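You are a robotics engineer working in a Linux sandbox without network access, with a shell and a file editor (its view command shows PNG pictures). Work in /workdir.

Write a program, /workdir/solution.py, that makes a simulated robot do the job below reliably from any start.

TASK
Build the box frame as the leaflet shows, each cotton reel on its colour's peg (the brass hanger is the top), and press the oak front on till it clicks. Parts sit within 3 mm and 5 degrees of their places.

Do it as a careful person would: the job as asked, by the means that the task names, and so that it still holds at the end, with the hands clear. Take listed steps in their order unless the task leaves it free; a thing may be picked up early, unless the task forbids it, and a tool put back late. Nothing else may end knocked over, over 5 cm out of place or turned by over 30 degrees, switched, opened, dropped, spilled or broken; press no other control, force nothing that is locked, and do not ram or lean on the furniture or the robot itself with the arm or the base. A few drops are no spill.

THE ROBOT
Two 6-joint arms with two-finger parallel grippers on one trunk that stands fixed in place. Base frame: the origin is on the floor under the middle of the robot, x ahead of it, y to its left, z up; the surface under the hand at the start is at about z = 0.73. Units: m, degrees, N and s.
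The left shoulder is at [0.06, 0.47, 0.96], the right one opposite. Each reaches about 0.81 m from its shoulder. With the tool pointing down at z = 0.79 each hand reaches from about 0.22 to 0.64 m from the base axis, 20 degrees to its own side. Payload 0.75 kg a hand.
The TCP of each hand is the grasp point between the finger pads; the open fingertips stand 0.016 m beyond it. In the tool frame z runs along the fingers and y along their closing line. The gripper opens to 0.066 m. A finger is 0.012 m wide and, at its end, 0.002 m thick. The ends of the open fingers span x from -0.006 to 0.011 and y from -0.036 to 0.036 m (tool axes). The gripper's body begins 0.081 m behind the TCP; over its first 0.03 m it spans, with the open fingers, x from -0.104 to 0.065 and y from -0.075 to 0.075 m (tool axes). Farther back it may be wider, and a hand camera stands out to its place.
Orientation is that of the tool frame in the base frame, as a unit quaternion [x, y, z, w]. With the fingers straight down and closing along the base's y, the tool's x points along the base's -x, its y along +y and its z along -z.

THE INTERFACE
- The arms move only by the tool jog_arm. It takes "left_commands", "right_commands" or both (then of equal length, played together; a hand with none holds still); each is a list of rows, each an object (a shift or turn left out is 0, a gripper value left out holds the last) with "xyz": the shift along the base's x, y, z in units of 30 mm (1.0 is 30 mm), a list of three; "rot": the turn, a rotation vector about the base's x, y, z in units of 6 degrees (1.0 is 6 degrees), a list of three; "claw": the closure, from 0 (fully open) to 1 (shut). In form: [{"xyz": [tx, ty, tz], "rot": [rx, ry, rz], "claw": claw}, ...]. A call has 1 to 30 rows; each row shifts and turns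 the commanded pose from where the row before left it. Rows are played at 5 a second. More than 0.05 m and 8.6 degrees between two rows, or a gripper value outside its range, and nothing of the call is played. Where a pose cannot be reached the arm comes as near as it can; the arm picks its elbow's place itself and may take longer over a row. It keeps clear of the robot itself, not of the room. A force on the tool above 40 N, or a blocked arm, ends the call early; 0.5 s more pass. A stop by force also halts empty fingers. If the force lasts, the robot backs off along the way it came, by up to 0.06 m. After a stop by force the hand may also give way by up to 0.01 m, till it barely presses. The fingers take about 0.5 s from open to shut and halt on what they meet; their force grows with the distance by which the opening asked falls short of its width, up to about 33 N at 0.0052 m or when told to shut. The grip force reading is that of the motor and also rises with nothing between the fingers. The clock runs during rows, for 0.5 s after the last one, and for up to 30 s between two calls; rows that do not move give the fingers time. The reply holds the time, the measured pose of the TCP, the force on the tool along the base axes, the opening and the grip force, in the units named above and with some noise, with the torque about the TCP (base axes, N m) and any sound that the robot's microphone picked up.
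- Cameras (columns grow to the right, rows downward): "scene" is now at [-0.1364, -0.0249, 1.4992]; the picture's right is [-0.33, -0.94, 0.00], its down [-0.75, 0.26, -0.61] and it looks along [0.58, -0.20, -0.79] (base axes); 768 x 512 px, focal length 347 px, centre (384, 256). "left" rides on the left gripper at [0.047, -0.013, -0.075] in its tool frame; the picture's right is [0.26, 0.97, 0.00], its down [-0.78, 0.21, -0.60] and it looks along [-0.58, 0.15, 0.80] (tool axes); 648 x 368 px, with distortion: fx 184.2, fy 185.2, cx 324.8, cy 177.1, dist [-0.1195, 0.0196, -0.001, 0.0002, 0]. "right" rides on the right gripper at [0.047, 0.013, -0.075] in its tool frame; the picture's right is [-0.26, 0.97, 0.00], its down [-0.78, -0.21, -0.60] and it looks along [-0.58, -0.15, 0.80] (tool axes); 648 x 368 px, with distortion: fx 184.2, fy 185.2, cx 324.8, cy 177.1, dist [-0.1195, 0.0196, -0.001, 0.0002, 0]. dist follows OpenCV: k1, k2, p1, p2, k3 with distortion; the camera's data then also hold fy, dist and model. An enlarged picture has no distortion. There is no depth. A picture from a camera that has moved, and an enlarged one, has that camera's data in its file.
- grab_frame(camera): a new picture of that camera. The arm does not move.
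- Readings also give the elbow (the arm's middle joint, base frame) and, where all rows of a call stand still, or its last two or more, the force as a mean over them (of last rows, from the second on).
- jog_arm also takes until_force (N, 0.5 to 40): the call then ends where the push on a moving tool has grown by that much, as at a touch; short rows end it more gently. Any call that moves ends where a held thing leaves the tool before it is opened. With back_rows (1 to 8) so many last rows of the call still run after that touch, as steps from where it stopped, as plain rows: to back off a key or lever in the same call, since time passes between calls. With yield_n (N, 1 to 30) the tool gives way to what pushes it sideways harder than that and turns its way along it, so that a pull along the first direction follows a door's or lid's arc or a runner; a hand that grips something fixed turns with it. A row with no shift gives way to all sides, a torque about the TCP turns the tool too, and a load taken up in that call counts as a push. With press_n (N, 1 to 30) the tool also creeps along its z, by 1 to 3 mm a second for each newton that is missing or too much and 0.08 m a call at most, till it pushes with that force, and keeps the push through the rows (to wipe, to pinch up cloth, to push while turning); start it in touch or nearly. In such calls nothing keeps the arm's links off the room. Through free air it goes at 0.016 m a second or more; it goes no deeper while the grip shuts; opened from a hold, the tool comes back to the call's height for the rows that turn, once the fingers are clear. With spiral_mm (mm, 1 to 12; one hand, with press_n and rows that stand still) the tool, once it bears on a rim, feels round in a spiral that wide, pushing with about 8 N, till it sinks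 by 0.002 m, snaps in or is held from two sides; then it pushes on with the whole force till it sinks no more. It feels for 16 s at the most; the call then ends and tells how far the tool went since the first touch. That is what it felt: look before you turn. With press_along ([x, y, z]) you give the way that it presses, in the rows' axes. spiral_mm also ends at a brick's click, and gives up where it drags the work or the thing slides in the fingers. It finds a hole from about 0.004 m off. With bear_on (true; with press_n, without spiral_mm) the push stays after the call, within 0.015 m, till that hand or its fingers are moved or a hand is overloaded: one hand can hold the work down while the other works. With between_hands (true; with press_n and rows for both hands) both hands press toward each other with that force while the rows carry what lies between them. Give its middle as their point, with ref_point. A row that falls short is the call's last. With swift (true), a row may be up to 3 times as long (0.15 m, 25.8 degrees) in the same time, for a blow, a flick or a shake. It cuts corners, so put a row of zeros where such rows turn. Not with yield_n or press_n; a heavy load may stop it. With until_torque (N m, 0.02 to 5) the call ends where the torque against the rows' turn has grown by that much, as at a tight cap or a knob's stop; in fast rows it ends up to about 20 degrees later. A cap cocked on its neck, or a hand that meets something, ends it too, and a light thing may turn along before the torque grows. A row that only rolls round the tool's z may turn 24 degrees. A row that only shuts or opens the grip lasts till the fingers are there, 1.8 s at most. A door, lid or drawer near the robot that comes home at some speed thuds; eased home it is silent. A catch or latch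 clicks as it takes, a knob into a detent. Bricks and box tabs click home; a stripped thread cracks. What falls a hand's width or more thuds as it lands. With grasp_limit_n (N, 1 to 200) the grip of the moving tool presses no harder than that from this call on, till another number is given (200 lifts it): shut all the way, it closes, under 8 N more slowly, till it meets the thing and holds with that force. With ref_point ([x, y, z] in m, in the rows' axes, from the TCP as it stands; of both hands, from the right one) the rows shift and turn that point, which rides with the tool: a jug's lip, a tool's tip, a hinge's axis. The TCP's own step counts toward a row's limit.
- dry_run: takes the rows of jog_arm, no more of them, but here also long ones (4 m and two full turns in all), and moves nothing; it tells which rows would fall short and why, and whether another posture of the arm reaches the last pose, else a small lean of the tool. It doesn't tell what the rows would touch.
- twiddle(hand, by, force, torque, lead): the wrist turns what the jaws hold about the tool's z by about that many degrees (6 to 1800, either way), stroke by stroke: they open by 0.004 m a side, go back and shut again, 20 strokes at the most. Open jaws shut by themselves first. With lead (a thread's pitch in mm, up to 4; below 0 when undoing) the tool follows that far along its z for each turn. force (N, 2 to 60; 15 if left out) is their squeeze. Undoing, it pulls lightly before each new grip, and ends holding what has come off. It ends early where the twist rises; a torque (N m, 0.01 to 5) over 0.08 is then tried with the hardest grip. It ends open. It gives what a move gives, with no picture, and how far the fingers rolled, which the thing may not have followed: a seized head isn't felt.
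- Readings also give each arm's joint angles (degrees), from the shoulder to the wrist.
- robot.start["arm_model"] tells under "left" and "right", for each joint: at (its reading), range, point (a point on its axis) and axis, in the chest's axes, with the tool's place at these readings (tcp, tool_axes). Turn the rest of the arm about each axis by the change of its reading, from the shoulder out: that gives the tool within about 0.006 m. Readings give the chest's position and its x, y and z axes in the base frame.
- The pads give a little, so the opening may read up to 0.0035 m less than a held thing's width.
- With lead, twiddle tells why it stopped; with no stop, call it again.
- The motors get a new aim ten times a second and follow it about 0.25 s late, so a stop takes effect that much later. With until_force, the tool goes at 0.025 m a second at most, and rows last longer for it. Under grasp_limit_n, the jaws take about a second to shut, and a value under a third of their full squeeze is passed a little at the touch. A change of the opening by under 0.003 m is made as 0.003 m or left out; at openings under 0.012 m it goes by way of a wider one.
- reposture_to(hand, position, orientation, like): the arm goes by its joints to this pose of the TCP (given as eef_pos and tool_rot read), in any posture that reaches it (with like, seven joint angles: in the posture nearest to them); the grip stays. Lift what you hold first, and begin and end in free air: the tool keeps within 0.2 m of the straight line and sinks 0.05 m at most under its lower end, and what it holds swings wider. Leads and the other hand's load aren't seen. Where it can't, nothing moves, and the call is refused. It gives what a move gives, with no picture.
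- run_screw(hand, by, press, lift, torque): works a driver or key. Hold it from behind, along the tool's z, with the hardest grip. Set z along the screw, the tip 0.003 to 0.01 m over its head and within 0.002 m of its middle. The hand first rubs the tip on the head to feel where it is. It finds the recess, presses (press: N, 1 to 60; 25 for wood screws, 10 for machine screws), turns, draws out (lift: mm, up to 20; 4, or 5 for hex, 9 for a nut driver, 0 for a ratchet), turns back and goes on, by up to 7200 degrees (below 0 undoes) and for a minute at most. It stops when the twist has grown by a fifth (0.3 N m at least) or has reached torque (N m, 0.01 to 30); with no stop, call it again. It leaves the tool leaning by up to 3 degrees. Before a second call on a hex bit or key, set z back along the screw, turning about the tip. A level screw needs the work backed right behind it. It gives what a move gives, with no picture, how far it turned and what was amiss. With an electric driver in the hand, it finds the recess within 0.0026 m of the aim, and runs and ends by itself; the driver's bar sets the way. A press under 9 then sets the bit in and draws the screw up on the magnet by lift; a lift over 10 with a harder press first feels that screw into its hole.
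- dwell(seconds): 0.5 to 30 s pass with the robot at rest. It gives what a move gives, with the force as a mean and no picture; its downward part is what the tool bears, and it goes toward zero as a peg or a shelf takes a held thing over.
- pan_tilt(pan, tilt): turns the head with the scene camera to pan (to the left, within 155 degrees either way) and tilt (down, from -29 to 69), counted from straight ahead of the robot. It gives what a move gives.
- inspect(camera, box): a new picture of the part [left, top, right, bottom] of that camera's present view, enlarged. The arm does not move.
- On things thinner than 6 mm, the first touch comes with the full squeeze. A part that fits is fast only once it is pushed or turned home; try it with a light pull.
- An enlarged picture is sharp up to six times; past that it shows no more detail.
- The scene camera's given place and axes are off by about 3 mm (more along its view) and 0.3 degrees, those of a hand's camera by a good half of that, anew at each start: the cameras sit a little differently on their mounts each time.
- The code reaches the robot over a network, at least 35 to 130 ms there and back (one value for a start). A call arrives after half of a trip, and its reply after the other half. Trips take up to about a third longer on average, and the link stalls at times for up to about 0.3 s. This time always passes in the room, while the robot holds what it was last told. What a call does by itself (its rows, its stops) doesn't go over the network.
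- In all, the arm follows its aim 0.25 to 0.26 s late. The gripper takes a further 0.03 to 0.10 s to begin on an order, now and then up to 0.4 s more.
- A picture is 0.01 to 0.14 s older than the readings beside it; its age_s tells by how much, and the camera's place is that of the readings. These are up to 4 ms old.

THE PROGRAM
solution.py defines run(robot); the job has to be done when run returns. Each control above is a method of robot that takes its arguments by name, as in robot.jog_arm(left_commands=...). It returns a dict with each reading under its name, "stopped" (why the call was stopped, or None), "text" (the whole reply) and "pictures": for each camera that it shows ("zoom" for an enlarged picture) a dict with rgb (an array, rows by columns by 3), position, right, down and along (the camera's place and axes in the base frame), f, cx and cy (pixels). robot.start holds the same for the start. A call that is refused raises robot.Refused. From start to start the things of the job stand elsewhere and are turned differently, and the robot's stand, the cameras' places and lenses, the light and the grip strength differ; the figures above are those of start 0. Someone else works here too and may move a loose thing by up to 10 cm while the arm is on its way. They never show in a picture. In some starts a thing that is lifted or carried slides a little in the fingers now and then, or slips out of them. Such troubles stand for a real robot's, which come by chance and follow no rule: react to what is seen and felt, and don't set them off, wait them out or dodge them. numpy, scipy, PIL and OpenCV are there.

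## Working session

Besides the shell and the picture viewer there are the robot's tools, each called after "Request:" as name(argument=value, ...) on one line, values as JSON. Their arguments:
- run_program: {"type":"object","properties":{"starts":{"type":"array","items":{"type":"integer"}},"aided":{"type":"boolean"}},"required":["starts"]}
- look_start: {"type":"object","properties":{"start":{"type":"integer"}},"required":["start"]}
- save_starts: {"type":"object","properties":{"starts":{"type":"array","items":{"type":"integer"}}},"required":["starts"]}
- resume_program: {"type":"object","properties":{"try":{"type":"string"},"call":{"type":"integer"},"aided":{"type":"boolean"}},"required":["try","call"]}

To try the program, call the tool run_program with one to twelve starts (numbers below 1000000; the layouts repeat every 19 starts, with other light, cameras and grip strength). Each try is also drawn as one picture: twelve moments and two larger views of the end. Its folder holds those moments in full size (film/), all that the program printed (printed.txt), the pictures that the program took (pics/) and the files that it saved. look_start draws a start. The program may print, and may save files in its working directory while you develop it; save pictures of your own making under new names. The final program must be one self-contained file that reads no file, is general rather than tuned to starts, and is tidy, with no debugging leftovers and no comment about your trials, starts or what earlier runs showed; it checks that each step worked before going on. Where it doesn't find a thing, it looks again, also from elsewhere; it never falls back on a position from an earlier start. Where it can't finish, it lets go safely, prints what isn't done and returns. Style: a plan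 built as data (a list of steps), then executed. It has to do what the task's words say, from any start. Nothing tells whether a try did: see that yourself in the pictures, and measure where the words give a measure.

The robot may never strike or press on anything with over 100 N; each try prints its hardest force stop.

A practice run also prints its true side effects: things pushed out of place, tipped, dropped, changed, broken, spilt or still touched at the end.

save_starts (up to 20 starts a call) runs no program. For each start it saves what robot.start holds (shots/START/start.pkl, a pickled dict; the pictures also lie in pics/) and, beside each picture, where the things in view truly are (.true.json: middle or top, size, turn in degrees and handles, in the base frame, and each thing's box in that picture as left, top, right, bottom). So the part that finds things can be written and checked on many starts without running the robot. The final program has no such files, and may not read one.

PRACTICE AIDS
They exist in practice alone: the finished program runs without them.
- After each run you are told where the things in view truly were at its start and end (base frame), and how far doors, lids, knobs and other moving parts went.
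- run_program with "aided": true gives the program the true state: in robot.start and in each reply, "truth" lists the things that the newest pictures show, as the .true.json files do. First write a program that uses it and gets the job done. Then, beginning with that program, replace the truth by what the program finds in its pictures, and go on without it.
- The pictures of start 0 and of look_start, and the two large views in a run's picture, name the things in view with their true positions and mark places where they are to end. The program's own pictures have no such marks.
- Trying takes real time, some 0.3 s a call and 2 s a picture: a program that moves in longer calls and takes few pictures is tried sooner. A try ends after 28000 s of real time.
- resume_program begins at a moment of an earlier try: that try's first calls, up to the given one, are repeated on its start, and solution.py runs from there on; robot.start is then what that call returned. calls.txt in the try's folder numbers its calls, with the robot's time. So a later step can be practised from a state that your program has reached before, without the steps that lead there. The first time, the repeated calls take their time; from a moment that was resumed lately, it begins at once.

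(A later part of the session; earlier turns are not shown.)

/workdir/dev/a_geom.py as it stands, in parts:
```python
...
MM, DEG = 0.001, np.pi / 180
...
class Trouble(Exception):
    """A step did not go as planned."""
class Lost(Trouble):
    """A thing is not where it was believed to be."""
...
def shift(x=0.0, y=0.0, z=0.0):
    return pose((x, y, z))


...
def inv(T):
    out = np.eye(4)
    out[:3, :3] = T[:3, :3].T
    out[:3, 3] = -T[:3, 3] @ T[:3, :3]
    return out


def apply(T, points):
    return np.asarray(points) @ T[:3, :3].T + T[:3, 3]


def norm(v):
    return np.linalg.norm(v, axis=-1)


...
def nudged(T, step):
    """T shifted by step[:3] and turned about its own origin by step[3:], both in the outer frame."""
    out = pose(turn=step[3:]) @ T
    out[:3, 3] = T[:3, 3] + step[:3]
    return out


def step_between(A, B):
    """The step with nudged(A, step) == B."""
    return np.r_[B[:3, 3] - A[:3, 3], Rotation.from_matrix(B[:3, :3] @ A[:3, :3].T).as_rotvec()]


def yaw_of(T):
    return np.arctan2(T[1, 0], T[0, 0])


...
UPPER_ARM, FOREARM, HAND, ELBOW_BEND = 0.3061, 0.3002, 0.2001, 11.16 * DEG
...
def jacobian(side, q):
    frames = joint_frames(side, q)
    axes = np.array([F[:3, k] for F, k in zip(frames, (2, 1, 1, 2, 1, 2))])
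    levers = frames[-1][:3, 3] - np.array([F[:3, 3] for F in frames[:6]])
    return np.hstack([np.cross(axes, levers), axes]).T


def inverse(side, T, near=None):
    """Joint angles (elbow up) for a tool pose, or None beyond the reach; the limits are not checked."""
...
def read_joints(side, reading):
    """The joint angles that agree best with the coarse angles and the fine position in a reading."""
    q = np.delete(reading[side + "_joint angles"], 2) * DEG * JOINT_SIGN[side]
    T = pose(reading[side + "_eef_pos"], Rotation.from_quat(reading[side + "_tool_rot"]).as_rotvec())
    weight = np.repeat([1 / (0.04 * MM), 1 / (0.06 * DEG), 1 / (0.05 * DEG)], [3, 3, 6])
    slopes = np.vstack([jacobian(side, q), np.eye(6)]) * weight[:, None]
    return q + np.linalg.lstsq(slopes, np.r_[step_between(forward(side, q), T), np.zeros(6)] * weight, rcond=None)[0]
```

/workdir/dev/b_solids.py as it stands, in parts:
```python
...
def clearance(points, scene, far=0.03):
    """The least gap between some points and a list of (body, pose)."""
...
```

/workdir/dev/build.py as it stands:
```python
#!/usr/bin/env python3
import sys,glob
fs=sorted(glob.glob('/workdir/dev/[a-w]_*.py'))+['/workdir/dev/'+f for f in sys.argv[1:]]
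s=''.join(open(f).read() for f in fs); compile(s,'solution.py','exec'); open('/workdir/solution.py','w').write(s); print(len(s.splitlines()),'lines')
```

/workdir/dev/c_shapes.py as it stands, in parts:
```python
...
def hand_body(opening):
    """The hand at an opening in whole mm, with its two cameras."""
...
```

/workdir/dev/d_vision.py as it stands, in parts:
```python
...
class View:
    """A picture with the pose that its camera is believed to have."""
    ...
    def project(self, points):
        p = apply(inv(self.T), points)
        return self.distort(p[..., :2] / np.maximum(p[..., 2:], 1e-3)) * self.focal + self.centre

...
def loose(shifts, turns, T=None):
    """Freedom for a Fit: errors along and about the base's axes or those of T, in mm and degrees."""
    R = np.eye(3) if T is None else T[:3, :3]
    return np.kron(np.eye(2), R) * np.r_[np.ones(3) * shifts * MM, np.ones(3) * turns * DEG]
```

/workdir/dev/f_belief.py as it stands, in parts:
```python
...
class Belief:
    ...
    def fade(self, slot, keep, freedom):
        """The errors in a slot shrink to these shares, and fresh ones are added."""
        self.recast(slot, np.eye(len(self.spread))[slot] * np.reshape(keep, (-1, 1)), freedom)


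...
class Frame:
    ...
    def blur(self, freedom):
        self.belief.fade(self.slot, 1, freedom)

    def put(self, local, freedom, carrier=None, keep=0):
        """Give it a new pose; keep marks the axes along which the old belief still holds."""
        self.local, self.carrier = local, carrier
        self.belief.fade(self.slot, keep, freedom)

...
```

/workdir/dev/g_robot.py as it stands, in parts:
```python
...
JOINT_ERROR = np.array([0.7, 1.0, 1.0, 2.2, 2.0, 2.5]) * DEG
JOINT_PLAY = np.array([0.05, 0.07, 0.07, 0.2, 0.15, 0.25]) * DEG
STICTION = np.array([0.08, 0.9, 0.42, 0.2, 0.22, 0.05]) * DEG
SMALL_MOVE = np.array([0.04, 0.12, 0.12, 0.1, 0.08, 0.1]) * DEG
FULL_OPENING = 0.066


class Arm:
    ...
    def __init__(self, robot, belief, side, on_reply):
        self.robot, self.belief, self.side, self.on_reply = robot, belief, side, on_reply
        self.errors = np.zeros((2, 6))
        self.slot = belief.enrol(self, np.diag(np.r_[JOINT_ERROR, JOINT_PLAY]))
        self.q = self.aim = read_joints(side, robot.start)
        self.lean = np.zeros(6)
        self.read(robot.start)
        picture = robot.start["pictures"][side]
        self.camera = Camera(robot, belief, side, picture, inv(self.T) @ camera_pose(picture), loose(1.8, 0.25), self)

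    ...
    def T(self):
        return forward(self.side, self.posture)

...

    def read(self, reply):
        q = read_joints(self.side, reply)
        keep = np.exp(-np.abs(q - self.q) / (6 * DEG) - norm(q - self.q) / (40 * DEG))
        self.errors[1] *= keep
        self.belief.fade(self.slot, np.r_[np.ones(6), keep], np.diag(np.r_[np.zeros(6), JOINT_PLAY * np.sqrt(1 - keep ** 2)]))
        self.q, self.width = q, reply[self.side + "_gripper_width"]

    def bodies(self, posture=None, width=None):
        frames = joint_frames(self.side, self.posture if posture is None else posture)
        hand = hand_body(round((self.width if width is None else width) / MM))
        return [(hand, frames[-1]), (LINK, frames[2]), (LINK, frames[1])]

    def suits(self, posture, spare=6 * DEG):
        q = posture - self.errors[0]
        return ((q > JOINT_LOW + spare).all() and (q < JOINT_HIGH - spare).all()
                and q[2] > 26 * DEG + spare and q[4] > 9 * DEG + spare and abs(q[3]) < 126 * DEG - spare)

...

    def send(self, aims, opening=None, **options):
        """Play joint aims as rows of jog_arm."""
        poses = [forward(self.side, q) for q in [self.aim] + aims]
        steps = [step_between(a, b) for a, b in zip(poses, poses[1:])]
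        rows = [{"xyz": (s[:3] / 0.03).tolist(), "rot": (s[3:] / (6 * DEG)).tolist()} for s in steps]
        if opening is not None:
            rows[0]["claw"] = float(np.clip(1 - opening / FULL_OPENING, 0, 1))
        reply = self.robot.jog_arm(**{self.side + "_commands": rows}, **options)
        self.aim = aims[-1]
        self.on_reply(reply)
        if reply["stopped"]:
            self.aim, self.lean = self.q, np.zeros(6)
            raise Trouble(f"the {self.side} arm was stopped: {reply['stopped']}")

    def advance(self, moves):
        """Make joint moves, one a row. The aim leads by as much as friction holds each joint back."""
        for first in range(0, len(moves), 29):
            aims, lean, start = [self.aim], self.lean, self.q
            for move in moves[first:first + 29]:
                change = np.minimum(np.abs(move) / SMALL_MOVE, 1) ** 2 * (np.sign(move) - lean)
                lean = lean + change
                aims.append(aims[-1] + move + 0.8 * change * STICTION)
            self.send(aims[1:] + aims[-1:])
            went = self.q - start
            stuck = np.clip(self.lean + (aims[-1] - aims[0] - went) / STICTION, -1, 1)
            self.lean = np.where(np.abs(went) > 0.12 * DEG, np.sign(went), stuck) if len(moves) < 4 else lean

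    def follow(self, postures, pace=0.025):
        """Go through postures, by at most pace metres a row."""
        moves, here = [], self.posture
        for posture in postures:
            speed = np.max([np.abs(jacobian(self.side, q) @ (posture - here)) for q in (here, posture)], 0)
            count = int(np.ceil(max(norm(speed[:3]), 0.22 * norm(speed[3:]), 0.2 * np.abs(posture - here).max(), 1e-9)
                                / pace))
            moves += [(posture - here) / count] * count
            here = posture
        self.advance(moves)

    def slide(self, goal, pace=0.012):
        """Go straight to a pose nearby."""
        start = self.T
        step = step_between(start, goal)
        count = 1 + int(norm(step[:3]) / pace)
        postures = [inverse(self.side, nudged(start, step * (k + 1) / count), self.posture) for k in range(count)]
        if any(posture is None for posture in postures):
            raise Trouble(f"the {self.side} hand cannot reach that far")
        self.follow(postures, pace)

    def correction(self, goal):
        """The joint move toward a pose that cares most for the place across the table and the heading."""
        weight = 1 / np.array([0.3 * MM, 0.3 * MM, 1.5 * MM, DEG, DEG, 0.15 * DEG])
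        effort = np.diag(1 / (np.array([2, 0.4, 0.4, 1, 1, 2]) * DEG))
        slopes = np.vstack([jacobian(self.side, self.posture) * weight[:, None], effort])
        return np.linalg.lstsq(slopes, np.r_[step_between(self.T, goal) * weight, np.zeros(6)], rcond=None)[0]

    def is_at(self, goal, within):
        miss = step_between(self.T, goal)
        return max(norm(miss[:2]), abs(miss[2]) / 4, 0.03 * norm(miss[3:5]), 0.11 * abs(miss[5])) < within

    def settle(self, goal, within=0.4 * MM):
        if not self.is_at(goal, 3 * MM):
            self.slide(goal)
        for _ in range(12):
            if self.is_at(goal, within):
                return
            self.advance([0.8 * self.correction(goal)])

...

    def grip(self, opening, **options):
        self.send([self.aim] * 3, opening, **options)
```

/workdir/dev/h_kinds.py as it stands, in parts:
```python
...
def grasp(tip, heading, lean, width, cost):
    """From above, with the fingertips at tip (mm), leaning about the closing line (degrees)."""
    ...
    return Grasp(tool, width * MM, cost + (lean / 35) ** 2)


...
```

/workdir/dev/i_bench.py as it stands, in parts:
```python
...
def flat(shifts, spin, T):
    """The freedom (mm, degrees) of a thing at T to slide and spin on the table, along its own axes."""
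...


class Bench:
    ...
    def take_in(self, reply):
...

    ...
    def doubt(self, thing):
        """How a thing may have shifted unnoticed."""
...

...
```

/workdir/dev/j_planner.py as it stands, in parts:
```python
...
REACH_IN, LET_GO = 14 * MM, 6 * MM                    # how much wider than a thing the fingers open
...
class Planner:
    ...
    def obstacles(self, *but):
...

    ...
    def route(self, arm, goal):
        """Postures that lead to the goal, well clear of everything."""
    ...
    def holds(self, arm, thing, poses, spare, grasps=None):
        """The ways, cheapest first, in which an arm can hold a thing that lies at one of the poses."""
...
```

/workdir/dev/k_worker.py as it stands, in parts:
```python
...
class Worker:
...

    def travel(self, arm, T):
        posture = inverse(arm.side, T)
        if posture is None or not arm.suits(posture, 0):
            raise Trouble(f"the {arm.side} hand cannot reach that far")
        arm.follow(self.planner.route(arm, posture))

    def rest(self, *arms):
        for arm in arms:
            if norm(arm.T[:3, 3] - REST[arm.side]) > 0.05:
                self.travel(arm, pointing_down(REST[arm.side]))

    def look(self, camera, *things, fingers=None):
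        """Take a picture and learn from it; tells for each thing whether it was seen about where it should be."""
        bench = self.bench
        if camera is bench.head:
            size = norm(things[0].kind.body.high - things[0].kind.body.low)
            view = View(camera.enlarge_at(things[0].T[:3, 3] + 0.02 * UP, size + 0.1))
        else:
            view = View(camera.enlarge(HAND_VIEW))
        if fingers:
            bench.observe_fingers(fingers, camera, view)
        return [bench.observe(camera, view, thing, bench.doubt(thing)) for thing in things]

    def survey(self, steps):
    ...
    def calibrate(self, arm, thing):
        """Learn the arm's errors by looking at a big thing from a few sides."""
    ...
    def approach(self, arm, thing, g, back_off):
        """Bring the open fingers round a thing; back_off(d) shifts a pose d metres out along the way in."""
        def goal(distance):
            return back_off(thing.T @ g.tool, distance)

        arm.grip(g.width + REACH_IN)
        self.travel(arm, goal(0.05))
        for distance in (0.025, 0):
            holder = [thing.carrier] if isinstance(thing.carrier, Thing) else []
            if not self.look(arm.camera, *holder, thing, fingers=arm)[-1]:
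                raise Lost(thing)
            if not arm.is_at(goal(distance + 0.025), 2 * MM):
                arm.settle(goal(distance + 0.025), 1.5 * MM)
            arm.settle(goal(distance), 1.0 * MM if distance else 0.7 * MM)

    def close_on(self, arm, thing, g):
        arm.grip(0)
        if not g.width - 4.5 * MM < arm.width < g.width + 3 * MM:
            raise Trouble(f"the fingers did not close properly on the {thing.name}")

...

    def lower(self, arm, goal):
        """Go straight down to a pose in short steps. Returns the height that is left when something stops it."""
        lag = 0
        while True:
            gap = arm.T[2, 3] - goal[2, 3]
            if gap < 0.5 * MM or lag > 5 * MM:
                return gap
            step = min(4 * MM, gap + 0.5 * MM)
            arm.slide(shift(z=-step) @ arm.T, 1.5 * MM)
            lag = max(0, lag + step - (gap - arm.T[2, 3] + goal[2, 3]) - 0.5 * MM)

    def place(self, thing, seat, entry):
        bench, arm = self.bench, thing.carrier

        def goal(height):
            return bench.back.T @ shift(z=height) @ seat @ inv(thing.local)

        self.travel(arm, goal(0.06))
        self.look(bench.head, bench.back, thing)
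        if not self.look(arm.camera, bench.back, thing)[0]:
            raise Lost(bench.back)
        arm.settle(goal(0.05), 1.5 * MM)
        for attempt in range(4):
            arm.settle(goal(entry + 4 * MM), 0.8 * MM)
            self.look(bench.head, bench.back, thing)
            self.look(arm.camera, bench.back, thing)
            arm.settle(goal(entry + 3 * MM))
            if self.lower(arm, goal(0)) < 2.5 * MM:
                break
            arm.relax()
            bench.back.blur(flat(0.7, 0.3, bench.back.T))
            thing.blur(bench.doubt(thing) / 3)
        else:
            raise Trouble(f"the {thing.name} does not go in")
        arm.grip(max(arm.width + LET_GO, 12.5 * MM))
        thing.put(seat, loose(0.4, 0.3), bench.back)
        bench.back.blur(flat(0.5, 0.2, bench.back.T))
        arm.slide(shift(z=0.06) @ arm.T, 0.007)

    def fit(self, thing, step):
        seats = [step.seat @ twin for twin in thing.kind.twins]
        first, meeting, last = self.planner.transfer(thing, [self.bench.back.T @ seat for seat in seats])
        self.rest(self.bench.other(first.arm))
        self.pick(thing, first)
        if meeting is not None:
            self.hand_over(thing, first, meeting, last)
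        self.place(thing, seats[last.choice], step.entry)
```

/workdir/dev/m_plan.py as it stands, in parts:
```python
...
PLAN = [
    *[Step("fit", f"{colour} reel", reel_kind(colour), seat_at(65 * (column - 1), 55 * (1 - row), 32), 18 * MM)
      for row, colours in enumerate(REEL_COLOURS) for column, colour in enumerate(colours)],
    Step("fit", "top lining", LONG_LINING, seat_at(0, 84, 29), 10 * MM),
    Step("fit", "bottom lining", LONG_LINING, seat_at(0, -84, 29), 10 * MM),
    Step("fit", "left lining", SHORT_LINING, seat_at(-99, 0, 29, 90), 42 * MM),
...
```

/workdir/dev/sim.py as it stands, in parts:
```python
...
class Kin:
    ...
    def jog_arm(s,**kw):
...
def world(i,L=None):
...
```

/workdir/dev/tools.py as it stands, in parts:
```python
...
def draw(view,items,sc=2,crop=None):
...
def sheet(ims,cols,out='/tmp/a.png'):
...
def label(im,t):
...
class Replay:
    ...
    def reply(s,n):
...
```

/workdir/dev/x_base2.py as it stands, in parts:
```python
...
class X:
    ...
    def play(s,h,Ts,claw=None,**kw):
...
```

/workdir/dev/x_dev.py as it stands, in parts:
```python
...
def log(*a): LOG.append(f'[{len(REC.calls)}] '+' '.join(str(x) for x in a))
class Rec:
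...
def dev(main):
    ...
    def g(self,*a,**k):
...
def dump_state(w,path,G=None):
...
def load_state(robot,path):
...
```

```bash
cd /workdir && python3 - <<'E'
s=open('dev/g_robot.py').read()
s=s.replace("""JOINT_PLAY = np.array([0.05, 0.07, 0.07, 0.2, 0.15, 0.25]) * DEG
STICTION = np.array([0.08, 0.9, 0.42, 0.2, 0.22, 0.05]) * DEG
SMALL_MOVE = np.array([0.04, 0.12, 0.12, 0.1, 0.08, 0.1]) * DEG
FULL_OPENING = 0.066
""","""JOINT_PLAY = np.array([0.11, 0.18, 0.25, 0.25, 0.25, 0.25]) * DEG
RUN_UP = np.array([0.3, 0.9, 0.8, 0.6, 0.8, 0.6]) * DEG
FULL_OPENING = 0.066


def lead(q, lean):
    \"\"\"How far the aims must be ahead of the joints against sag and friction; lean is the way each joint last went.\"\"\"
    reach = UPPER_ARM * np.sin(q[1] + ELBOW_BEND) + FOREARM * np.sin(q[1] + q[2])
    return (lean * [0.1, 0.4 + 1.7 * reach, 0.42, 0.05, 0.18, 0.08] - np.array([0, 3.5 * reach - 0.8, 0.3, 0, 0, 0])) * DEG
""")
s=s.replace("""        self.q = self.aim = read_joints(side, robot.start)
        self.lean = np.zeros(6)
""","""        self.q, self.lean = read_joints(side, robot.start), np.zeros(6)
        self.aim = self.q + lead(self.q, self.lean)
""")
a=s.index("    def advance(self"); b=s.index("    def follow(self")
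s=s[:a]+'''    def advance(self, moves, opening=None):
        """Make joint moves, one a row."""
        for first in range(0, len(moves), 29):
            aims, q = [self.aim], self.q
            for move in moves[first:first + 29]:
                lean = self.lean + np.minimum(np.abs(6 * move / RUN_UP), 1) ** 2 * (np.sign(move) - self.lean)
                aims.append(aims[-1] + move + lead(q + move, lean) - lead(q, self.lean))
                q, self.lean = q + move, lean
            self.send(aims[1:] + aims[-1:], opening)

'''+s[b:]
a=s.index("    def correction(self"); b=s.index("    def is_at(self")
s=s[:a]+s[b:]
a=s.index("    def settle(self"); b=s.index("    def grip(self")
s=s[:a]+'''    def run_up(self, posture):
        """A posture just above another one, from where every joint goes on the way that it goes in a descent."""
        sink = np.linalg.solve(jacobian(self.side, posture), [0, 0, -8 * MM, 0, 0, 0])
        return posture - np.copysign(np.maximum(np.abs(sink), RUN_UP), sink + 0.05 * RUN_UP)

    def settle(self, goal, within=0.5 * MM, tries=5):
        """Come to a pose nearby with the same run-up each time, so that friction leaves the same error."""
        posture = self.reach(goal)
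        for _ in range(tries):
            if self.is_at(goal, within):
                return
            start = self.run_up(posture)
            self.follow([start, start, *np.linspace(start, posture, 4)[1:]], 0.014)

'''+s[b:]
s=s.replace('''        postures = [inverse(self.side, nudged(start, step * (k + 1) / count), self.posture) for k in range(count)]
        if any(posture is None for posture in postures):
            raise Trouble(f"the {self.side} hand cannot reach that far")
        self.follow(postures, pace)
''','''        self.follow([self.reach(nudged(start, step * (k + 1) / count)) for k in range(count)], pace)
''')
s=s.replace('''    def send(self''','''    def reach(self, T):
        posture = inverse(self.side, T)
        if posture is None or not self.suits(posture, -2 * DEG):
            raise Trouble(f"the {self.side} hand cannot reach that far")
        return posture

    def send(self''')
open('dev/g_robot.py','w').write(s)
E
cat > dev/x_joint.py <<'E'
def main(robot):
    w=load_state(robot,'/workdir/runs/014_start5/state/63.pkl'); b=w.bench; a=b.right; t=[t for t in b.things if t.carrier is a][0]
    a.lean=np.array([0,-.3,-1,0,0,0.]); a.aim=a.q+lead(a.q,a.lean)
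    seat=PLAN[0].seat; seat=min((seat@x for x in t.kind.twins),key=lambda S:norm(step_between(b.back.T@S,t.T)[3:]))
    goal=lambda h,x=0,y=0:b.back.T@shift(x*MM,y*MM,h*MM)@seat@inv(t.local)
    rel=lambda:step_between(seat,inv(b.back.T)@t.T)*U
    for mode,x,y in [('plain',0,0),('plain',1.5,0),('plain',-1.5,0),('plain',0,1.5),('plain',0,-1.5),('press',0,0),('spiral',0,0),('spiral',3,0),('spiral',0,-3),('plain',3.5,0)]:
        a.slide(shift(z=.04)@a.T,.007); log('UP',rel()); a.settle(goal(22),1.5*MM); b.back.blur(flat(1,.5,b.back.T)); w.look(b.head,b.back); w.look(a.camera,b.back,t); a.settle(goal(21,x,y)); log('HOVER',mode,x,y,rel()); t0=b.reply['t']
        if mode=='plain':
            for k in range(3): a.slide(shift(z=-.008)@a.T,.003); log('   DOWN',rel(),b.reply['right_force'])
        else:
            r=robot.jog_arm(right_commands=[{}]*(15 if mode=='press' else 3),press_n=5,press_along=[0,0,-1],**({'spiral_mm':4} if mode=='spiral' else {})); b.take_in(r); a.aim=a.q+lead(a.q,a.lean)
            log('   PRESSED',rel(),round(r['t']-t0,1),r['stopped'],r['right_force'])
run=dev(main)
E
dev/build.py x_dev.py x_joint.py
```

```text
1457 lines
```

Request:
resume_program(try="014_start5", call=63)

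```text
start 5: the program crashed; ended at 163 s after 33 calls; force stops 1, the hardest at 40 N; side effects: rf reel red is still touched; picture: runs/017_start5/film.png
truly, at the start (base frame, m): box frame back middle [0.435, -0.069, 0.749], turned -87.0 degrees; long lining strip middle [0.443, 0.125, 0.757], turned 15.0 degrees; long lining strip middle [0.434, 0.16, 0.757], turned 15.0 degrees; short lining strip middle [0.424, 0.195, 0.757], turned 15.0 degrees; short lining strip middle [0.415, 0.23, 0.757], turned 15.0 degrees; long divider middle [0.406, 0.265, 0.752], turned 15.0 degrees; long divider middle [0.397, 0.299, 0.752], turned 15.0 degrees; short divider middle [0.387, 0.334, 0.752], turned 15.0 degrees; short divider middle [0.378, 0.369, 0.752], turned 15.0 degrees; red cotton reel middle [0.304, -0.527, 0.744], turned -116.0 degrees; orange cotton reel middle [0.322, -0.39, 0.744], turned -97.0 degrees; yellow cotton reel middle [0.263, -0.313, 0.744], turned -82.0 degrees; green cotton reel middle [0.239, -0.472, 0.744], turned -102.0 degrees; blue cotton reel middle [0.249, -0.228, 0.744], turned -122.0 degrees; purple cotton reel middle [0.322, -0.272, 0.744], turned -89.0 degrees; pink cotton reel middle [0.255, -0.358, 0.744], turned 1.0 degrees
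truly, at the end (base frame, m): box frame back middle [0.428, -0.076, 0.749], turned -86.0 degrees; long lining strip middle [0.443, 0.125, 0.757], turned 15.0 degrees; long lining strip middle [0.434, 0.16, 0.757], turned 15.0 degrees; short lining strip middle [0.424, 0.195, 0.757], turned 15.0 degrees; short lining strip middle [0.415, 0.23, 0.757], turned 15.0 degrees; long divider middle [0.406, 0.265, 0.752], turned 15.0 degrees; long divider middle [0.397, 0.299, 0.752], turned 15.0 degrees; short divider middle [0.387, 0.334, 0.752], turned 15.0 degrees; short divider middle [0.378, 0.369, 0.752], turned 15.0 degrees; red cotton reel middle [0.464, -0.008, 0.773], turned 86.0 degrees; orange cotton reel middle [0.322, -0.39, 0.744], turned -97.0 degrees; yellow cotton reel middle [0.263, -0.313, 0.744], turned -82.0 degrees; green cotton reel middle [0.239, -0.472, 0.744], turned -102.0 degrees; blue cotton reel middle [0.249, -0.228, 0.744], turned -122.0 degrees; purple cotton reel middle [0.322, -0.272, 0.744], turned -89.0 degrees; pink cotton reel middle [0.255, -0.358, 0.744], turned 1.0 degrees
calls 33 real 36 cpu 2
Traceback (most recent call last):
  File "solution.py", line 1414, in run
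    try: main(REC)
         ~~~~^^^^^
  File "solution.py", line 1451, in main
    a.slide(shift(z=.04)@a.T,.007); log('UP',rel()); a.settle(goal(22),1.5*MM); b.back.blur(flat(1,.5,b.back.T)); w.look(b.head,b.back); w.look(a.camera,b.back,t); a.settle(goal(21,x,y)); log('HOVER',mode,x,y,rel()); t0=b.reply['t']
                                                     ~~~~~~~~^^^^^^^^^^^^^^^^^
  File "solution.py", line 1423, in g
    r=f(self,*a,**k)
  File "solution.py", line 841, in settle
    self.follow([start, start, *np.linspace(start, posture, 4)[1:]], 0.014)
    ~~~~~~~~~~~^^^^^^^^^^^^^^^^^^^^^^^^^^^^^^^^^^^^^^^^^^^^^^^^^^^^^^^^^^^^
  File "solution.py", line 816, in follow
    self.advance(moves)
    ~~~~~~~~~~~~^^^^^^^
  File "solution.py", line 805, in advance
    self.send(aims[1:] + aims[-1:], opening)
    ~~~~~~~~~^^^^^^^^^^^^^^^^^^^^^^^^^^^^^^^
  File "solution.py", line 795, in send
    raise Trouble(f"the {self.side} arm was stopped: {reply['stopped']}")
<run_path>.Trouble: the right arm was stopped: stopped in row 3 (right hand): the force on the tool passed its limit at 40 N (the readings are from after the stop); the commanded pose is now the measured one
```

```bash
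cd /workdir && cat runs/017_start5/log.txt | cut -c1-230
```

```text
[1] UP [-0.2 -0.6 63.4 -0.1 -0.2  0.1]
[3]   settled [ 0.7 -0.2  0.7  0.1  0.1 -0.2]
[4]    fit scene back  0.87 n614 [ 0. -0. -0.  0.  0.  0.] *
[5]    fit right back  0.91 n312 [ 0.3 -1.5 -0.  -0.3  0.  -0. ] *
[5]    fit right red reel  0.99 n68 [-0.   0.   0.1  0.   0.   0. ] *
[7]   settled [-0.4 -0.  -0.7 -0.1  0.2 -0.1]
[7] HOVER plain 0 0 [ 0.  -0.4 20.2 -0.2 -0.  -0.1]
[8]    DOWN [ 0.5 -0.6 12.2 -0.3 -0.2  0.1] [-2.2, -3.8, 5.0]
[9]    DOWN [ 0.7 -0.4  3.9 -0.3 -0.2 -0.1] [0.5, 0.5, 4.7]
[10]    DOWN [ 0.4  0.3  0.2 -0.1 -0.  -0.2] [1.2, 3.1, 10.1]
[11] UP [-0.1 -0.  34.6 -0.2 -0.4 -0. ]
[12]   settled [-0.2 -1.2  0.9 -0.  -0.1 -0.1]
[13]    fit scene back  0.87 n613 [-0.6 -0.6  0.   0.   0.   0. ] *
[14]    fit right back  0.91 n316 [ 0.1 -1.2  0.1 -0.2  0.  -0. ] *
[14]    fit right red reel  0.99 n69 [-0.1 -0.   0.1  0.1 -0.   0. ] *
[19]   settled [ 0.8 -0.4  0.   0.   0.3  0.1]
[19] HOVER plain 1.5 0 [ 1.9  0.7 21.  -0.3  0.1  0.1]
[20]    DOWN [ 1.2 -0.4 13.3 -0.3  0.1  0.3] [4.2, 5.1, 4.1]
[21]    DOWN [ 1.4 -0.4  5.2 -0.3  0.   0.2] [-4.5, -5.9, 4.3]
[22]    DOWN [ 1.6 -0.2  0.  -0.2  0.   0.2] [-2.6, -2.4, 8.0]
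[23] UP [-0.   0.  36.5 -0.3 -0.3  0.6]
[25]   settled [-0.2  0.7  1.7  0.3 -0.2  0. ]
[26]    fit scene back  0.87 n612 [-0.8 -1.1 -0.   0.   0.  -0. ] *
[27]    fit right back  0.93 n314 [ 0.3 -1.4  0.  -0.2  0.   0. ] *
[27]    fit right red reel  0.99 n69 [-0.1 -0.   0.1  0.1 -0.1  0. ] *
[28]   settled [-0.1 -0.3 -0.9 -0.1  0.2 -0.1]
[28] HOVER plain -1.5 0 [-1.1 -0.1 20.1 -0.2 -0.1 -0.1]
[29]    DOWN [-1.   0.4 17.3  0.1 -0.3 -0.2] [-0.6, -0.9, 9.8]
[30]    DOWN [-0.6  1.6  9.   0.2 -0.2 -0.2] [4.3, 3.6, 7.7]
[31]    DOWN [-0.7  2.7  1.9  0.4 -0.1 -0.3] [-0.2, -1.0, 6.8]
[32] UP [ 4.4 -5.   8.2 -1.9 -2.3 -0.2]
[33]   > stopped in row 3 (right hand): the force on the tool passed its limit at 40 N (the readings are from after the stop); the commanded pose is now the measured one
```

```bash
cd /workdir && sed -i "s/for mode,x,y in .*/for mode,x,y in [('press',5,0),('plain',0,3),('plain',0,-3),('plain',3,0),('spiral',-3.5,0)]:/; s/for k in range(3): a.slide/for k in range(1): a.slide/" dev/x_joint.py && dev/build.py x_dev.py x_joint.py
```

```text
1457 lines
```

Request:
resume_program(try="014_start5", call=63)

```text
start 5: the program ran to its end; ended at 210 s after 50 calls; force stops 0; side effects: rf reel red is still touched; picture: runs/018_start5/film.png
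truly, at the start (base frame, m): box frame back middle [0.435, -0.069, 0.749], turned -87.0 degrees; long lining strip middle [0.443, 0.125, 0.757], turned 15.0 degrees; long lining strip middle [0.434, 0.16, 0.757], turned 15.0 degrees; short lining strip middle [0.424, 0.195, 0.757], turned 15.0 degrees; short lining strip middle [0.415, 0.23, 0.757], turned 15.0 degrees; long divider middle [0.406, 0.265, 0.752], turned 15.0 degrees; long divider middle [0.397, 0.299, 0.752], turned 15.0 degrees; short divider middle [0.387, 0.334, 0.752], turned 15.0 degrees; short divider middle [0.378, 0.369, 0.752], turned 15.0 degrees; red cotton reel middle [0.304, -0.527, 0.744], turned -116.0 degrees; orange cotton reel middle [0.322, -0.39, 0.744], turned -97.0 degrees; yellow cotton reel middle [0.263, -0.313, 0.744], turned -82.0 degrees; green cotton reel middle [0.239, -0.472, 0.744], turned -102.0 degrees; blue cotton reel middle [0.249, -0.228, 0.744], turned -122.0 degrees; purple cotton reel middle [0.322, -0.272, 0.744], turned -89.0 degrees; pink cotton reel middle [0.255, -0.358, 0.744], turned 1.0 degrees
truly, at the end (base frame, m): box frame back middle [0.434, -0.07, 0.749], turned -87.0 degrees; long lining strip middle [0.443, 0.125, 0.757], turned 15.0 degrees; long lining strip middle [0.434, 0.16, 0.757], turned 15.0 degrees; short lining strip middle [0.424, 0.195, 0.757], turned 15.0 degrees; short lining strip middle [0.415, 0.23, 0.757], turned 15.0 degrees; long divider middle [0.406, 0.265, 0.752], turned 15.0 degrees; long divider middle [0.397, 0.299, 0.752], turned 15.0 degrees; short divider middle [0.387, 0.334, 0.752], turned 15.0 degrees; short divider middle [0.378, 0.369, 0.752], turned 15.0 degrees; red cotton reel middle [0.473,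 0.007, 0.782], turned 85.0 degrees; orange cotton reel middle [0.322, -0.39, 0.744], turned -97.0 degrees; yellow cotton reel middle [0.263, -0.313, 0.744], turned -82.0 degrees; green cotton reel middle [0.239, -0.472, 0.744], turned -102.0 degrees; blue cotton reel middle [0.249, -0.228, 0.744], turned -122.0 degrees; purple cotton reel middle [0.322, -0.272, 0.744], turned -89.0 degrees; pink cotton reel middle [0.255, -0.358, 0.744], turned 1.0 degrees
calls 50 real 71 cpu 3
```

```bash
cd /workdir && cat runs/018_start5/log.txt | cut -c1-260
```

```text
[1] UP [ 1.2 -1.3 59.  -0.  -0.5  0.3]
[4]   settled [ 0.6 -0.7  0.5 -0.1  0.1 -0. ]
[5]    fit scene back  0.87 n611 [0. 0. 0. 0. 0. 0.] *
[6]    fit right back  0.91 n317 [ 0.4 -1.5 -0.  -0.2  0.  -0. ] *
[6]    fit right red reel  1.00 n69 [ 0.   0.   0.1  0.  -0.   0. ] *
[11]   settled [ 0.9  0.1  0.4 -0.1  0.   0.2]
[11] HOVER press 5 0 [ 4.9  0.9 21.4 -0.  -0.1  0.2]
[12]    PRESSED [ 3.6  2.3 18.3  0.5  0.2  0. ] 3.6 None [-9.4, -13.5, 7.8]
[13] UP [ 3.9 -0.2 52.  -0.1 -0.2  0.3]
[16]   settled [-0.7 -0.1  0.3 -0.2  0.1 -0. ]
[17]    fit scene back  0.86 n611 [-0.1  0.1  0.   0.   0.   0. ] *
[18]    fit right back  0.93 n326 [ 0.2 -1.1 -0.2 -0.2  0.   0. ] *
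[18]    fit right red reel  0.99 n69 [-0.  0.  0.  0.  0.  0.] *
[20]   settled [-0.3  0.4 -0.5  0.2  0.3  0.2]
[20] HOVER plain 0 3 [-0.4  2.7 20.4 -0.3  0.2  0.2]
[21]    DOWN [-1.8  4.2 18.2  0.3  0.5  0.1] [4.2, 6.5, 9.3]
[22] UP [-1.5  2.8 53.9 -0.1  0.   0.5]
[23]   settled [-0.1 -0.9 -1.2 -0.2 -0.2 -0.1]
[24]    fit scene back  0.87 n612 [-0.1  0.  -0.   0.   0.   0. ] *
[25]    fit right back  0.91 n315 [ 0.  -1.3  0.  -0.2  0.   0. ] *
[25]    fit right red reel  0.84 n60 [ 0.1  0.1  0.  -0.   0.1  0. ] *
[29]   settled [-0.3  0.3 -1.  -0.1  0.1  0.2]
[29] HOVER plain 0 -3 [-0.3 -3.3 19.9 -0.1 -0.1  0.2]
[30]    DOWN [-1.5 -1.9 18.2  0.4  0.1  0.2] [2.4, 4.0, 8.2]
[31] UP [-2.2 -3.8 52.1 -0.1 -0.1  0.7]
[33]   settled [-0.6  0.5  1.8  0.   0.  -0.1]
[34]    fit scene back  0.87 n615 [-0.   0.1 -0.   0.   0.  -0. ] *
[35]    fit right back  0.93 n327 [ 0.2 -0.9 -0.  -0.1  0.   0. ] *
[35]    fit right red reel  0.86 n61 [0.1 0.1 0.1 0.  0.  0. ] *
[38]   settled [-0.5  0.1 -1.8 -0.4 -0.2 -0.2]
[38] HOVER plain 3 0 [ 2.9 -0.4 19.2  0.2 -0.4 -0.2]
[39]    DOWN [ 1.1 -0.1 15.1  0.5 -0.1 -0.1] [4.8, 6.9, 5.5]
[40] UP [ 2.4 -1.3 52.6  0.1 -0.2  0.3]
[42]   settled [-0.4 -1.4 -3.  -0.2  0.1 -0.1]
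[43]    fit scene back  0.87 n611 [-0.6 -0.7 -0.   0.   0.  -0. ] *
[44]    fit right back  0.91 n314 [ 0.2 -1.1  0.1 -0.2  0.1  0. ] *
[44]    fit right red reel  0.90 n64 [0. 0. 0. 0. 0. 0.] *
[49]   settled [ 0.3  1.9  2.1  0.4 -0.4  0. ]
[49] HOVER spiral -3.5 0 [-5.5  0.5 23.2  0.4  0.4  0. ]
[50]   > the right tool went since the first touch: [0.0009, 0.003, -0.0029]
[50]    PRESSED [-8.6  2.4 14.9  1.  -0.1 -0.5] 17.8 None [-13.8, -23.0, 8.0]
```

```bash
cd /workdir && cat > /tmp/r.py <<'E'
exec(open('/workdir/dev/sim.py').read())
for i in range(19):
    w,b,parts=world(i); B=b.back.T; out=[]
    for t,s in zip(parts[:17],PLAN):
        seats=[B@s.seat@x for x in t.kind.twins]; c=[]
        for a in b.arms:
            p=w.planner.holds(a,t,[t.T],REACH_IN); q=w.planner.holds(a,t,seats,LET_GO)
            c+=[min([h.cost+h.grasp.cost for h in x],default=99) for x in (p,q)]
        if min(c[0]+c[1],c[2]+c[3])>3: out.append(f"{s.name}: L {c[0]:.1f}/{c[1]:.1f} R {c[2]:.1f}/{c[3]:.1f}".replace('99.0','-'))
        t.put(s.seat,loose(1,1),b.back)
    print(i,B[:2,3].round(3)*1e3,round(yaw_of(B)/DEG),'; '.join(out))
E
python3 /tmp/r.py
```

```text
0 [ 342. -126.] -94 red reel: L -/0.5 R -/0.0; green reel: L -/0.2 R 5.0/0.0; top lining: L 0.0/3.0 R 4.0/0.3; right lining: L 0.0/- R -/0.0; right short divider: L 0.2/- R -/0.0
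1 [433. -50.] -89 red reel: L -/- R 1.3/-; orange reel: L -/- R 0.1/3.3; top lining: L 2.4/- R -/3.0; right lining: L 0.1/- R -/0.0; upper long divider: L 0.5/- R -/0.5; right short divider: L 0.4/- R -/0.0
2 [474. -76.] 92 bottom lining: L 0.0/- R -/1.4; left lining: L 0.0/- R -/0.0; lower long divider: L 0.2/3.5 R -/0.3; left short divider: L 0.2/- R -/0.0; right short divider: L 0.2/3.1 R -/0.1
3 [510. -53.] -90 yellow reel: L -/- R -/0.2; blue reel: L -/2.2 R -/0.2; purple reel: L -/- R -/0.1; top lining: L 0.0/- R 6.2/3.6; right lining: L 0.0/- R -/0.0; upper long divider: L 0.2/7.2 R -/1.0; right short divider: L 0.3/- R -/0.1
4 [450. -83.] -88 top lining: L 0.0/4.4 R -/0.5; right lining: L 0.0/- R -/0.0; upper long divider: L 0.2/3.2 R -/0.3; right short divider: L 0.2/- R -/0.0
5 [421. -70.] -87 right lining: L 0.0/- R -/0.0; right short divider: L 0.4/- R -/0.0
6 [432. -64.] -86 right lining: L 0.0/- R -/0.0; right short divider: L 0.2/- R -/0.0
7 [ 372. -119.] -79 right lining: L 0.0/- R -/0.0; left short divider: L 0.2/- R -/0.0; right short divider: L 0.2/- R -/0.0
8 [490. -95.] -173 red reel: L -/- R 4.4/0.2; top lining: L 0.0/- R 2.7/0.3; left lining: L 0.0/- R -/-; upper long divider: L 0.2/- R -/0.3; lower long divider: L 0.2/- R -/0.3; left short divider: L 0.3/- R -/0.5
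9 [493. -51.] -179 top lining: L 0.1/- R -/0.3; left lining: L 0.0/- R -/-; upper long divider: L 0.2/- R -/0.3; left short divider: L 0.2/4.5 R -/1.1
10 [403. -67.] -89 right lining: L 0.0/- R -/0.0; right short divider: L 0.3/- R -/0.0
11 [445. -55.] -180 top lining: L 0.0/- R 3.9/0.3; left lining: L 0.0/- R -/1.2; upper long divider: L 0.2/- R -/0.3
12 [480. -61.] -172 top lining: L 0.1/- R -/0.3; left lining: L 0.0/- R -/-; upper long divider: L 0.2/- R -/0.3; lower long divider: L 0.2/4.1 R -/0.3
13 [ 423. -134.] -93 red reel: L -/1.1 R -/0.1; yellow reel: L -/- R 0.3/-; top lining: L 0.0/- R 0.4/-; right lining: L 0.0/- R -/0.5; upper long divider: L 0.2/5.4 R -/0.4; left short divider: L 0.2/- R -/0.0; right short divider: L 0.3/- R -/0.1
14 [464. -76.] 96 bottom lining: L 0.0/3.6 R -/1.5; left lining: L 0.0/- R -/0.0; lower long divider: L 0.2/3.0 R -/0.3; left short divider: L 0.2/- R -/0.0; right short divider: L 0.2/4.8 R -/0.1
15 [431. -78.] -94 orange reel: L -/4.6 R 5.1/0.1; green reel: L -/0.2 R 3.1/0.1; white reel: L -/1.9 R 4.2/0.0; top lining: L 0.0/4.5 R -/0.3; right lining: L 0.0/- R -/0.0; upper long divider: L 0.3/2.8 R -/0.3; right short divider: L 0.5/- R -/0.0
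16 [409. -83.] -81 right lining: L 0.1/- R -/0.0; right short divider: L 0.2/- R -/0.0
17 [ 461. -180.] -97 green reel: L -/6.1 R 5.4/0.0; left lining: L 0.1/6.7 R -/0.0; right lining: L 0.0/- R -/0.0; upper long divider: L 0.2/- R -/0.3; lower long divider: L 0.2/- R -/0.3; left short divider: L 0.2/- R -/0.0; right short divider: L 0.2/- R -/0.0
18 [372. -58.] -179 top lining: L 0.0/- R -/0.3; upper long divider: L 0.2/3.9 R -/0.3
```

```bash
cd /workdir && cat > /tmp/r.py <<'E'
exec(open('/workdir/dev/sim.py').read())
ims=[]
for i in (0,1,3,13,15,17,8,9):
    w,b,parts=world(i); v=View(b.robot.start['pictures']['scene'])
    c=v.project(np.array([.42,-.28,.76])); im=draw(v,[v.project(apply(t.T,t.kind.hull.probes)) for t in b.things if t.carrier is None],2,(c[0]-110,c[1]-100,c[0]+110,c[1]+80)); ims.append(label(im,i))
    print(i,{t.name[:3]:(t.T[:2,3]*1e3).round().astype(int).tolist() for t in b.things if t.carrier is None})
sheet(ims,4)
E
python3 /tmp/r.py
```

```text
0 {'bac': [342, -126], 'rac': [434, 196], 'lea': [562, -372], 'wal': [0, -578], 'red': [352, -586], 'ora': [302, -423], 'yel': [254, -362], 'gre': [307, -526], 'blu': [250, -314], 'pur': [307, -288], 'pin': [229, -415], 'bla': [293, -354], 'whi': [254, -507], 'oak': [466, -414]}
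1 {'bac': [433, -50], 'rac': [609, 258], 'lea': [574, -168], 'wal': [0, -550], 'red': [394, -506], 'ora': [404, -385], 'yel': [489, -228], 'gre': [413, -446], 'blu': [370, -215], 'pur': [409, -262], 'pin': [358, -261], 'bla': [341, -330], 'whi': [392, -330], 'oak': [573, -390]}
3 {'bac': [510, -53], 'rac': [454, 262], 'lea': [730, 60], 'wal': [0, -654], 'red': [337, -506], 'ora': [408, -385], 'yel': [331, -307], 'gre': [401, -435], 'blu': [358, -161], 'pur': [401, -281], 'pin': [364, -368], 'bla': [269, -450], 'whi': [332, -456], 'oak': [359, -242]}
13 {'bac': [423, -134], 'rac': [375, 167], 'lea': [550, -48], 'wal': [0, -598], 'red': [248, -522], 'ora': [306, -430], 'yel': [243, -334], 'gre': [322, -501], 'blu': [255, -242], 'pur': [293, -303], 'pin': [246, -387], 'bla': [320, -348], 'whi': [263, -522], 'oak': [483, -431]}
15 {'bac': [431, -78], 'rac': [339, 243], 'lea': [646, -180], 'wal': [0, -648], 'red': [256, -462], 'ora': [311, -377], 'yel': [241, -287], 'gre': [301, -420], 'blu': [242, -172], 'pur': [294, -253], 'pin': [262, -367], 'bla': [287, -315], 'whi': [314, -465], 'oak': [450, -381]}
17 {'bac': [461, -180], 'rac': [493, 124], 'lea': [682, -192], 'wal': [0, -596], 'red': [312, -561], 'ora': [366, -479], 'yel': [306, -374], 'gre': [363, -548], 'blu': [288, -209], 'pur': [307, -313], 'pin': [282, -431], 'bla': [362, -414], 'whi': [281, -480], 'oak': [515, -487]}
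8 {'bac': [490, -95], 'rac': [394, 226], 'lea': [706, -120], 'wal': [0, -576], 'red': [354, -549], 'ora': [358, -424], 'yel': [280, -350], 'gre': [288, -518], 'blu': [299, -231], 'pur': [341, -285], 'pin': [304, -398], 'bla': [347, -333], 'whi': [344, -498], 'oak': [524, -414]}
9 {'bac': [493, -51], 'rac': [559, 237], 'lea': [766, -48], 'wal': [0, -656], 'red': [357, -473], 'ora': [402, -371], 'yel': [340, -294], 'gre': [413, -443], 'blu': [348, -236], 'pur': [401, -258], 'pin': [339, -344], 'bla': [401, -309], 'whi': [350, -393], 'oak': [573, -381]}
```

View /tmp/a.png

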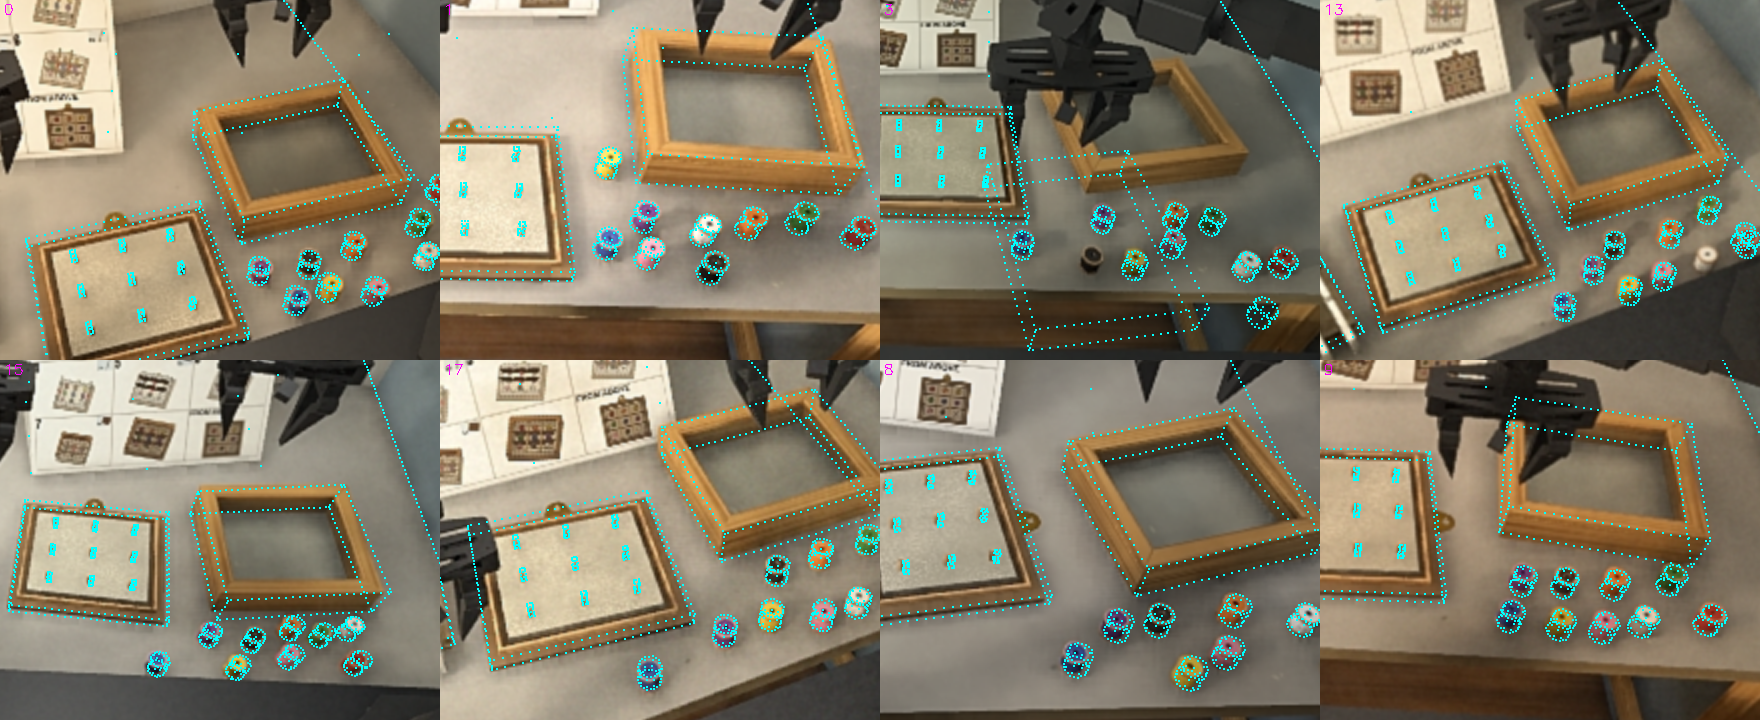

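```bash
cd /workdir && python3 - <<'E'
s=open('dev/g_robot.py').read()
a=s.index("    def read(self"); b=s.index("    def bodies(self")
s=s[:a]+'''    def read(self, reply):
        self.q, self.width = read_joints(self.side, reply), reply[self.side + "_gripper_width"]

    def drift(self):
        """The farther the arm has gone since the last picture, the less is known of its play."""
        way, self.seen_at = self.q - self.seen_at, self.q
        keep = np.exp(-np.abs(way) / (15 * DEG) - norm(way) / (60 * DEG) - 0.05)
        self.errors[1] *= keep
        self.belief.fade(self.slot, np.r_[np.ones(6), keep], np.diag(np.r_[np.zeros(6), JOINT_PLAY * np.sqrt(1 - keep ** 2)]))

'''+s[b:]
s=s.replace("""        self.aim = self.q + lead(self.q, self.lean)
        self.read""","""        self.aim, self.seen_at = self.q + lead(self.q, self.lean), self.q
        self.read""")
s=s.replace("def follow(self, postures, pace=0.025):","def follow(self, postures, pace=0.025, opening=None):").replace("self.advance(moves)\n","self.advance(moves, opening)\n")
a=s.index("    def settle(self"); b=s.index("    def grip(self")
s=s[:a]+'''    def settle(self, goal, within=0.5 * MM):
        """Come to a pose nearby with the same run-up each time, so that friction leaves the same error."""
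        for count, share in enumerate((1, 0.9, 0.7, 0.6, 0.6, 0.6)):
            if self.is_at(goal, within * (1 + 0.15 * count)):
                return
            end = self.posture + share * (self.reach(goal) - self.posture)
            start = self.run_up(end)
            self.follow([start, *np.linspace(start, end, 4)], 0.014)

'''+s[b:]
s=s.replace("""            self.aim, self.lean = self.q, np.zeros(6)
""","""            self.aim, self.lean = self.q, np.array([0, 0.6, 0.6, 0, 0, 0])
""")
open('dev/g_robot.py','w').write(s)

s=open('dev/k_worker.py').read()
a=s.index("    def travel(self"); b=s.index("    def rest(self")
s=s[:a]+'''    def travel(self, arm, T, opening=None):
        end = arm.reach(T)
        start = arm.run_up(end)
        arm.follow([*self.planner.route(arm, start), *np.linspace(start, end, 3)], opening=opening)

'''+s[b:]
s=s.replace("""        bench = self.bench
        if camera is bench.head:
""","""        bench = self.bench
        for arm in bench.arms:
            arm.drift()
        if camera is bench.head:
""")
a=s.index("        arm.grip(g.width + REACH_IN)"); b=s.index("    def close_on(self")
s=s[:a]+'''        self.travel(arm, goal(0.05), g.width + REACH_IN)
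        holder = [thing.carrier] if isinstance(thing.carrier, Thing) else []
        for within in (2 * MM, 1.2 * MM):
            if not self.look(arm.camera, *holder, thing, fingers=arm)[-1]:
                raise Lost(thing)
            arm.settle(goal(0.025), within)
        arm.slide(goal(0), 0.006)
        if not arm.is_at(goal(0), 1.5 * MM) or arm.T[2, 3] > goal(1.5 * MM)[2, 3]:
            arm.slide(goal(0), 0.003)

'''+s[b:]
a=s.index("    def lower(self"); b=s.index("    def fit(self")
s=s[:a]+'''    def lower(self, arm, goal):
        """Go straight down to a pose in short steps. Returns the height that is left when something stops it."""
        lag = 0
        while True:
            gap = arm.T[2, 3] - goal[2, 3]
            if gap < -0.5 * MM or lag > (2 * MM if gap < 0.8 * MM else 7 * MM):
                return gap
            step = min(9 * MM - lag, gap + 3 * MM)
            arm.slide(shift(z=-step) @ arm.T, 3 * MM)
            lag = max(0, lag + step - (gap - arm.T[2, 3] + goal[2, 3]) - 0.3 * MM)

    def let_go(self, arm, thing):
        """Open as wide as there is room for."""
        scene = self.planner.obstacles(thing)

        def room(spare):
            return min(spare / 2, clearance(apply(arm.T, hand_body(round((arm.width + spare) / MM)).probes), scene) + MM)

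        arm.grip(max(arm.width + max(np.arange(6, 21, 2) * MM, key=room), 12.5 * MM))

    def place(self, thing, seat, entry):
        bench, arm = self.bench, thing.carrier

        def goal(height):
            return bench.back.T @ shift(z=height) @ seat @ inv(thing.local)

        self.travel(arm, goal(max(entry + 0.02, 0.045)))
        self.look(bench.head, bench.back, thing)
        if not self.look(arm.camera, bench.back, thing)[0]:
            raise Lost(bench.back)
        for attempt in range(4):
            arm.settle(goal(entry + 5 * MM), 2 * MM)
            self.look(bench.head, bench.back, thing)
            self.look(arm.camera, bench.back, thing)
            arm.settle(goal(entry + 4 * MM))
            if self.lower(arm, goal(0)) < 2.5 * MM:
                break
            arm.slide(shift(z=0.02) @ arm.T, 0.007)
            bench.back.blur(flat(1, 0.4, bench.back.T))
            thing.blur(bench.doubt(thing) / 3)
        else:
            raise Trouble(f"the {thing.name} does not go in")
        self.let_go(arm, thing)
        thing.put(seat, loose(0.4, 0.3), bench.back)
        bench.back.blur(flat(1, 0.4, bench.back.T))
        arm.slide(shift(z=0.06) @ arm.T, 0.007)

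'''+s[b:]
open('dev/k_worker.py','w').write(s)
E
cat > dev/x_main.py <<'E'
RESUME=None
def main(robot):
    if RESUME: w=load_state(robot,RESUME); b=w.bench
    else:
        w=Worker(robot); b=w.bench; w.survey(PLAN); w.calibrate(b.left,b.rack); w.rest(b.left); w.calibrate(b.right,b.back)
    for step in PLAN[:-1]:
        t=[t for t in b.things if t.name==step.name][0]
        if t.carrier is b.back: continue
        dump_state(w,f'state/{len(REC.calls)}.pkl'); w.fit(t,step)
    w.rest(*b.arms); w.look(b.head,b.back); dump_state(w,f'state/{len(REC.calls)}.pkl')
run=dev(main)
E
dev/build.py x_dev.py x_main.py
```

```text
1466 lines
```

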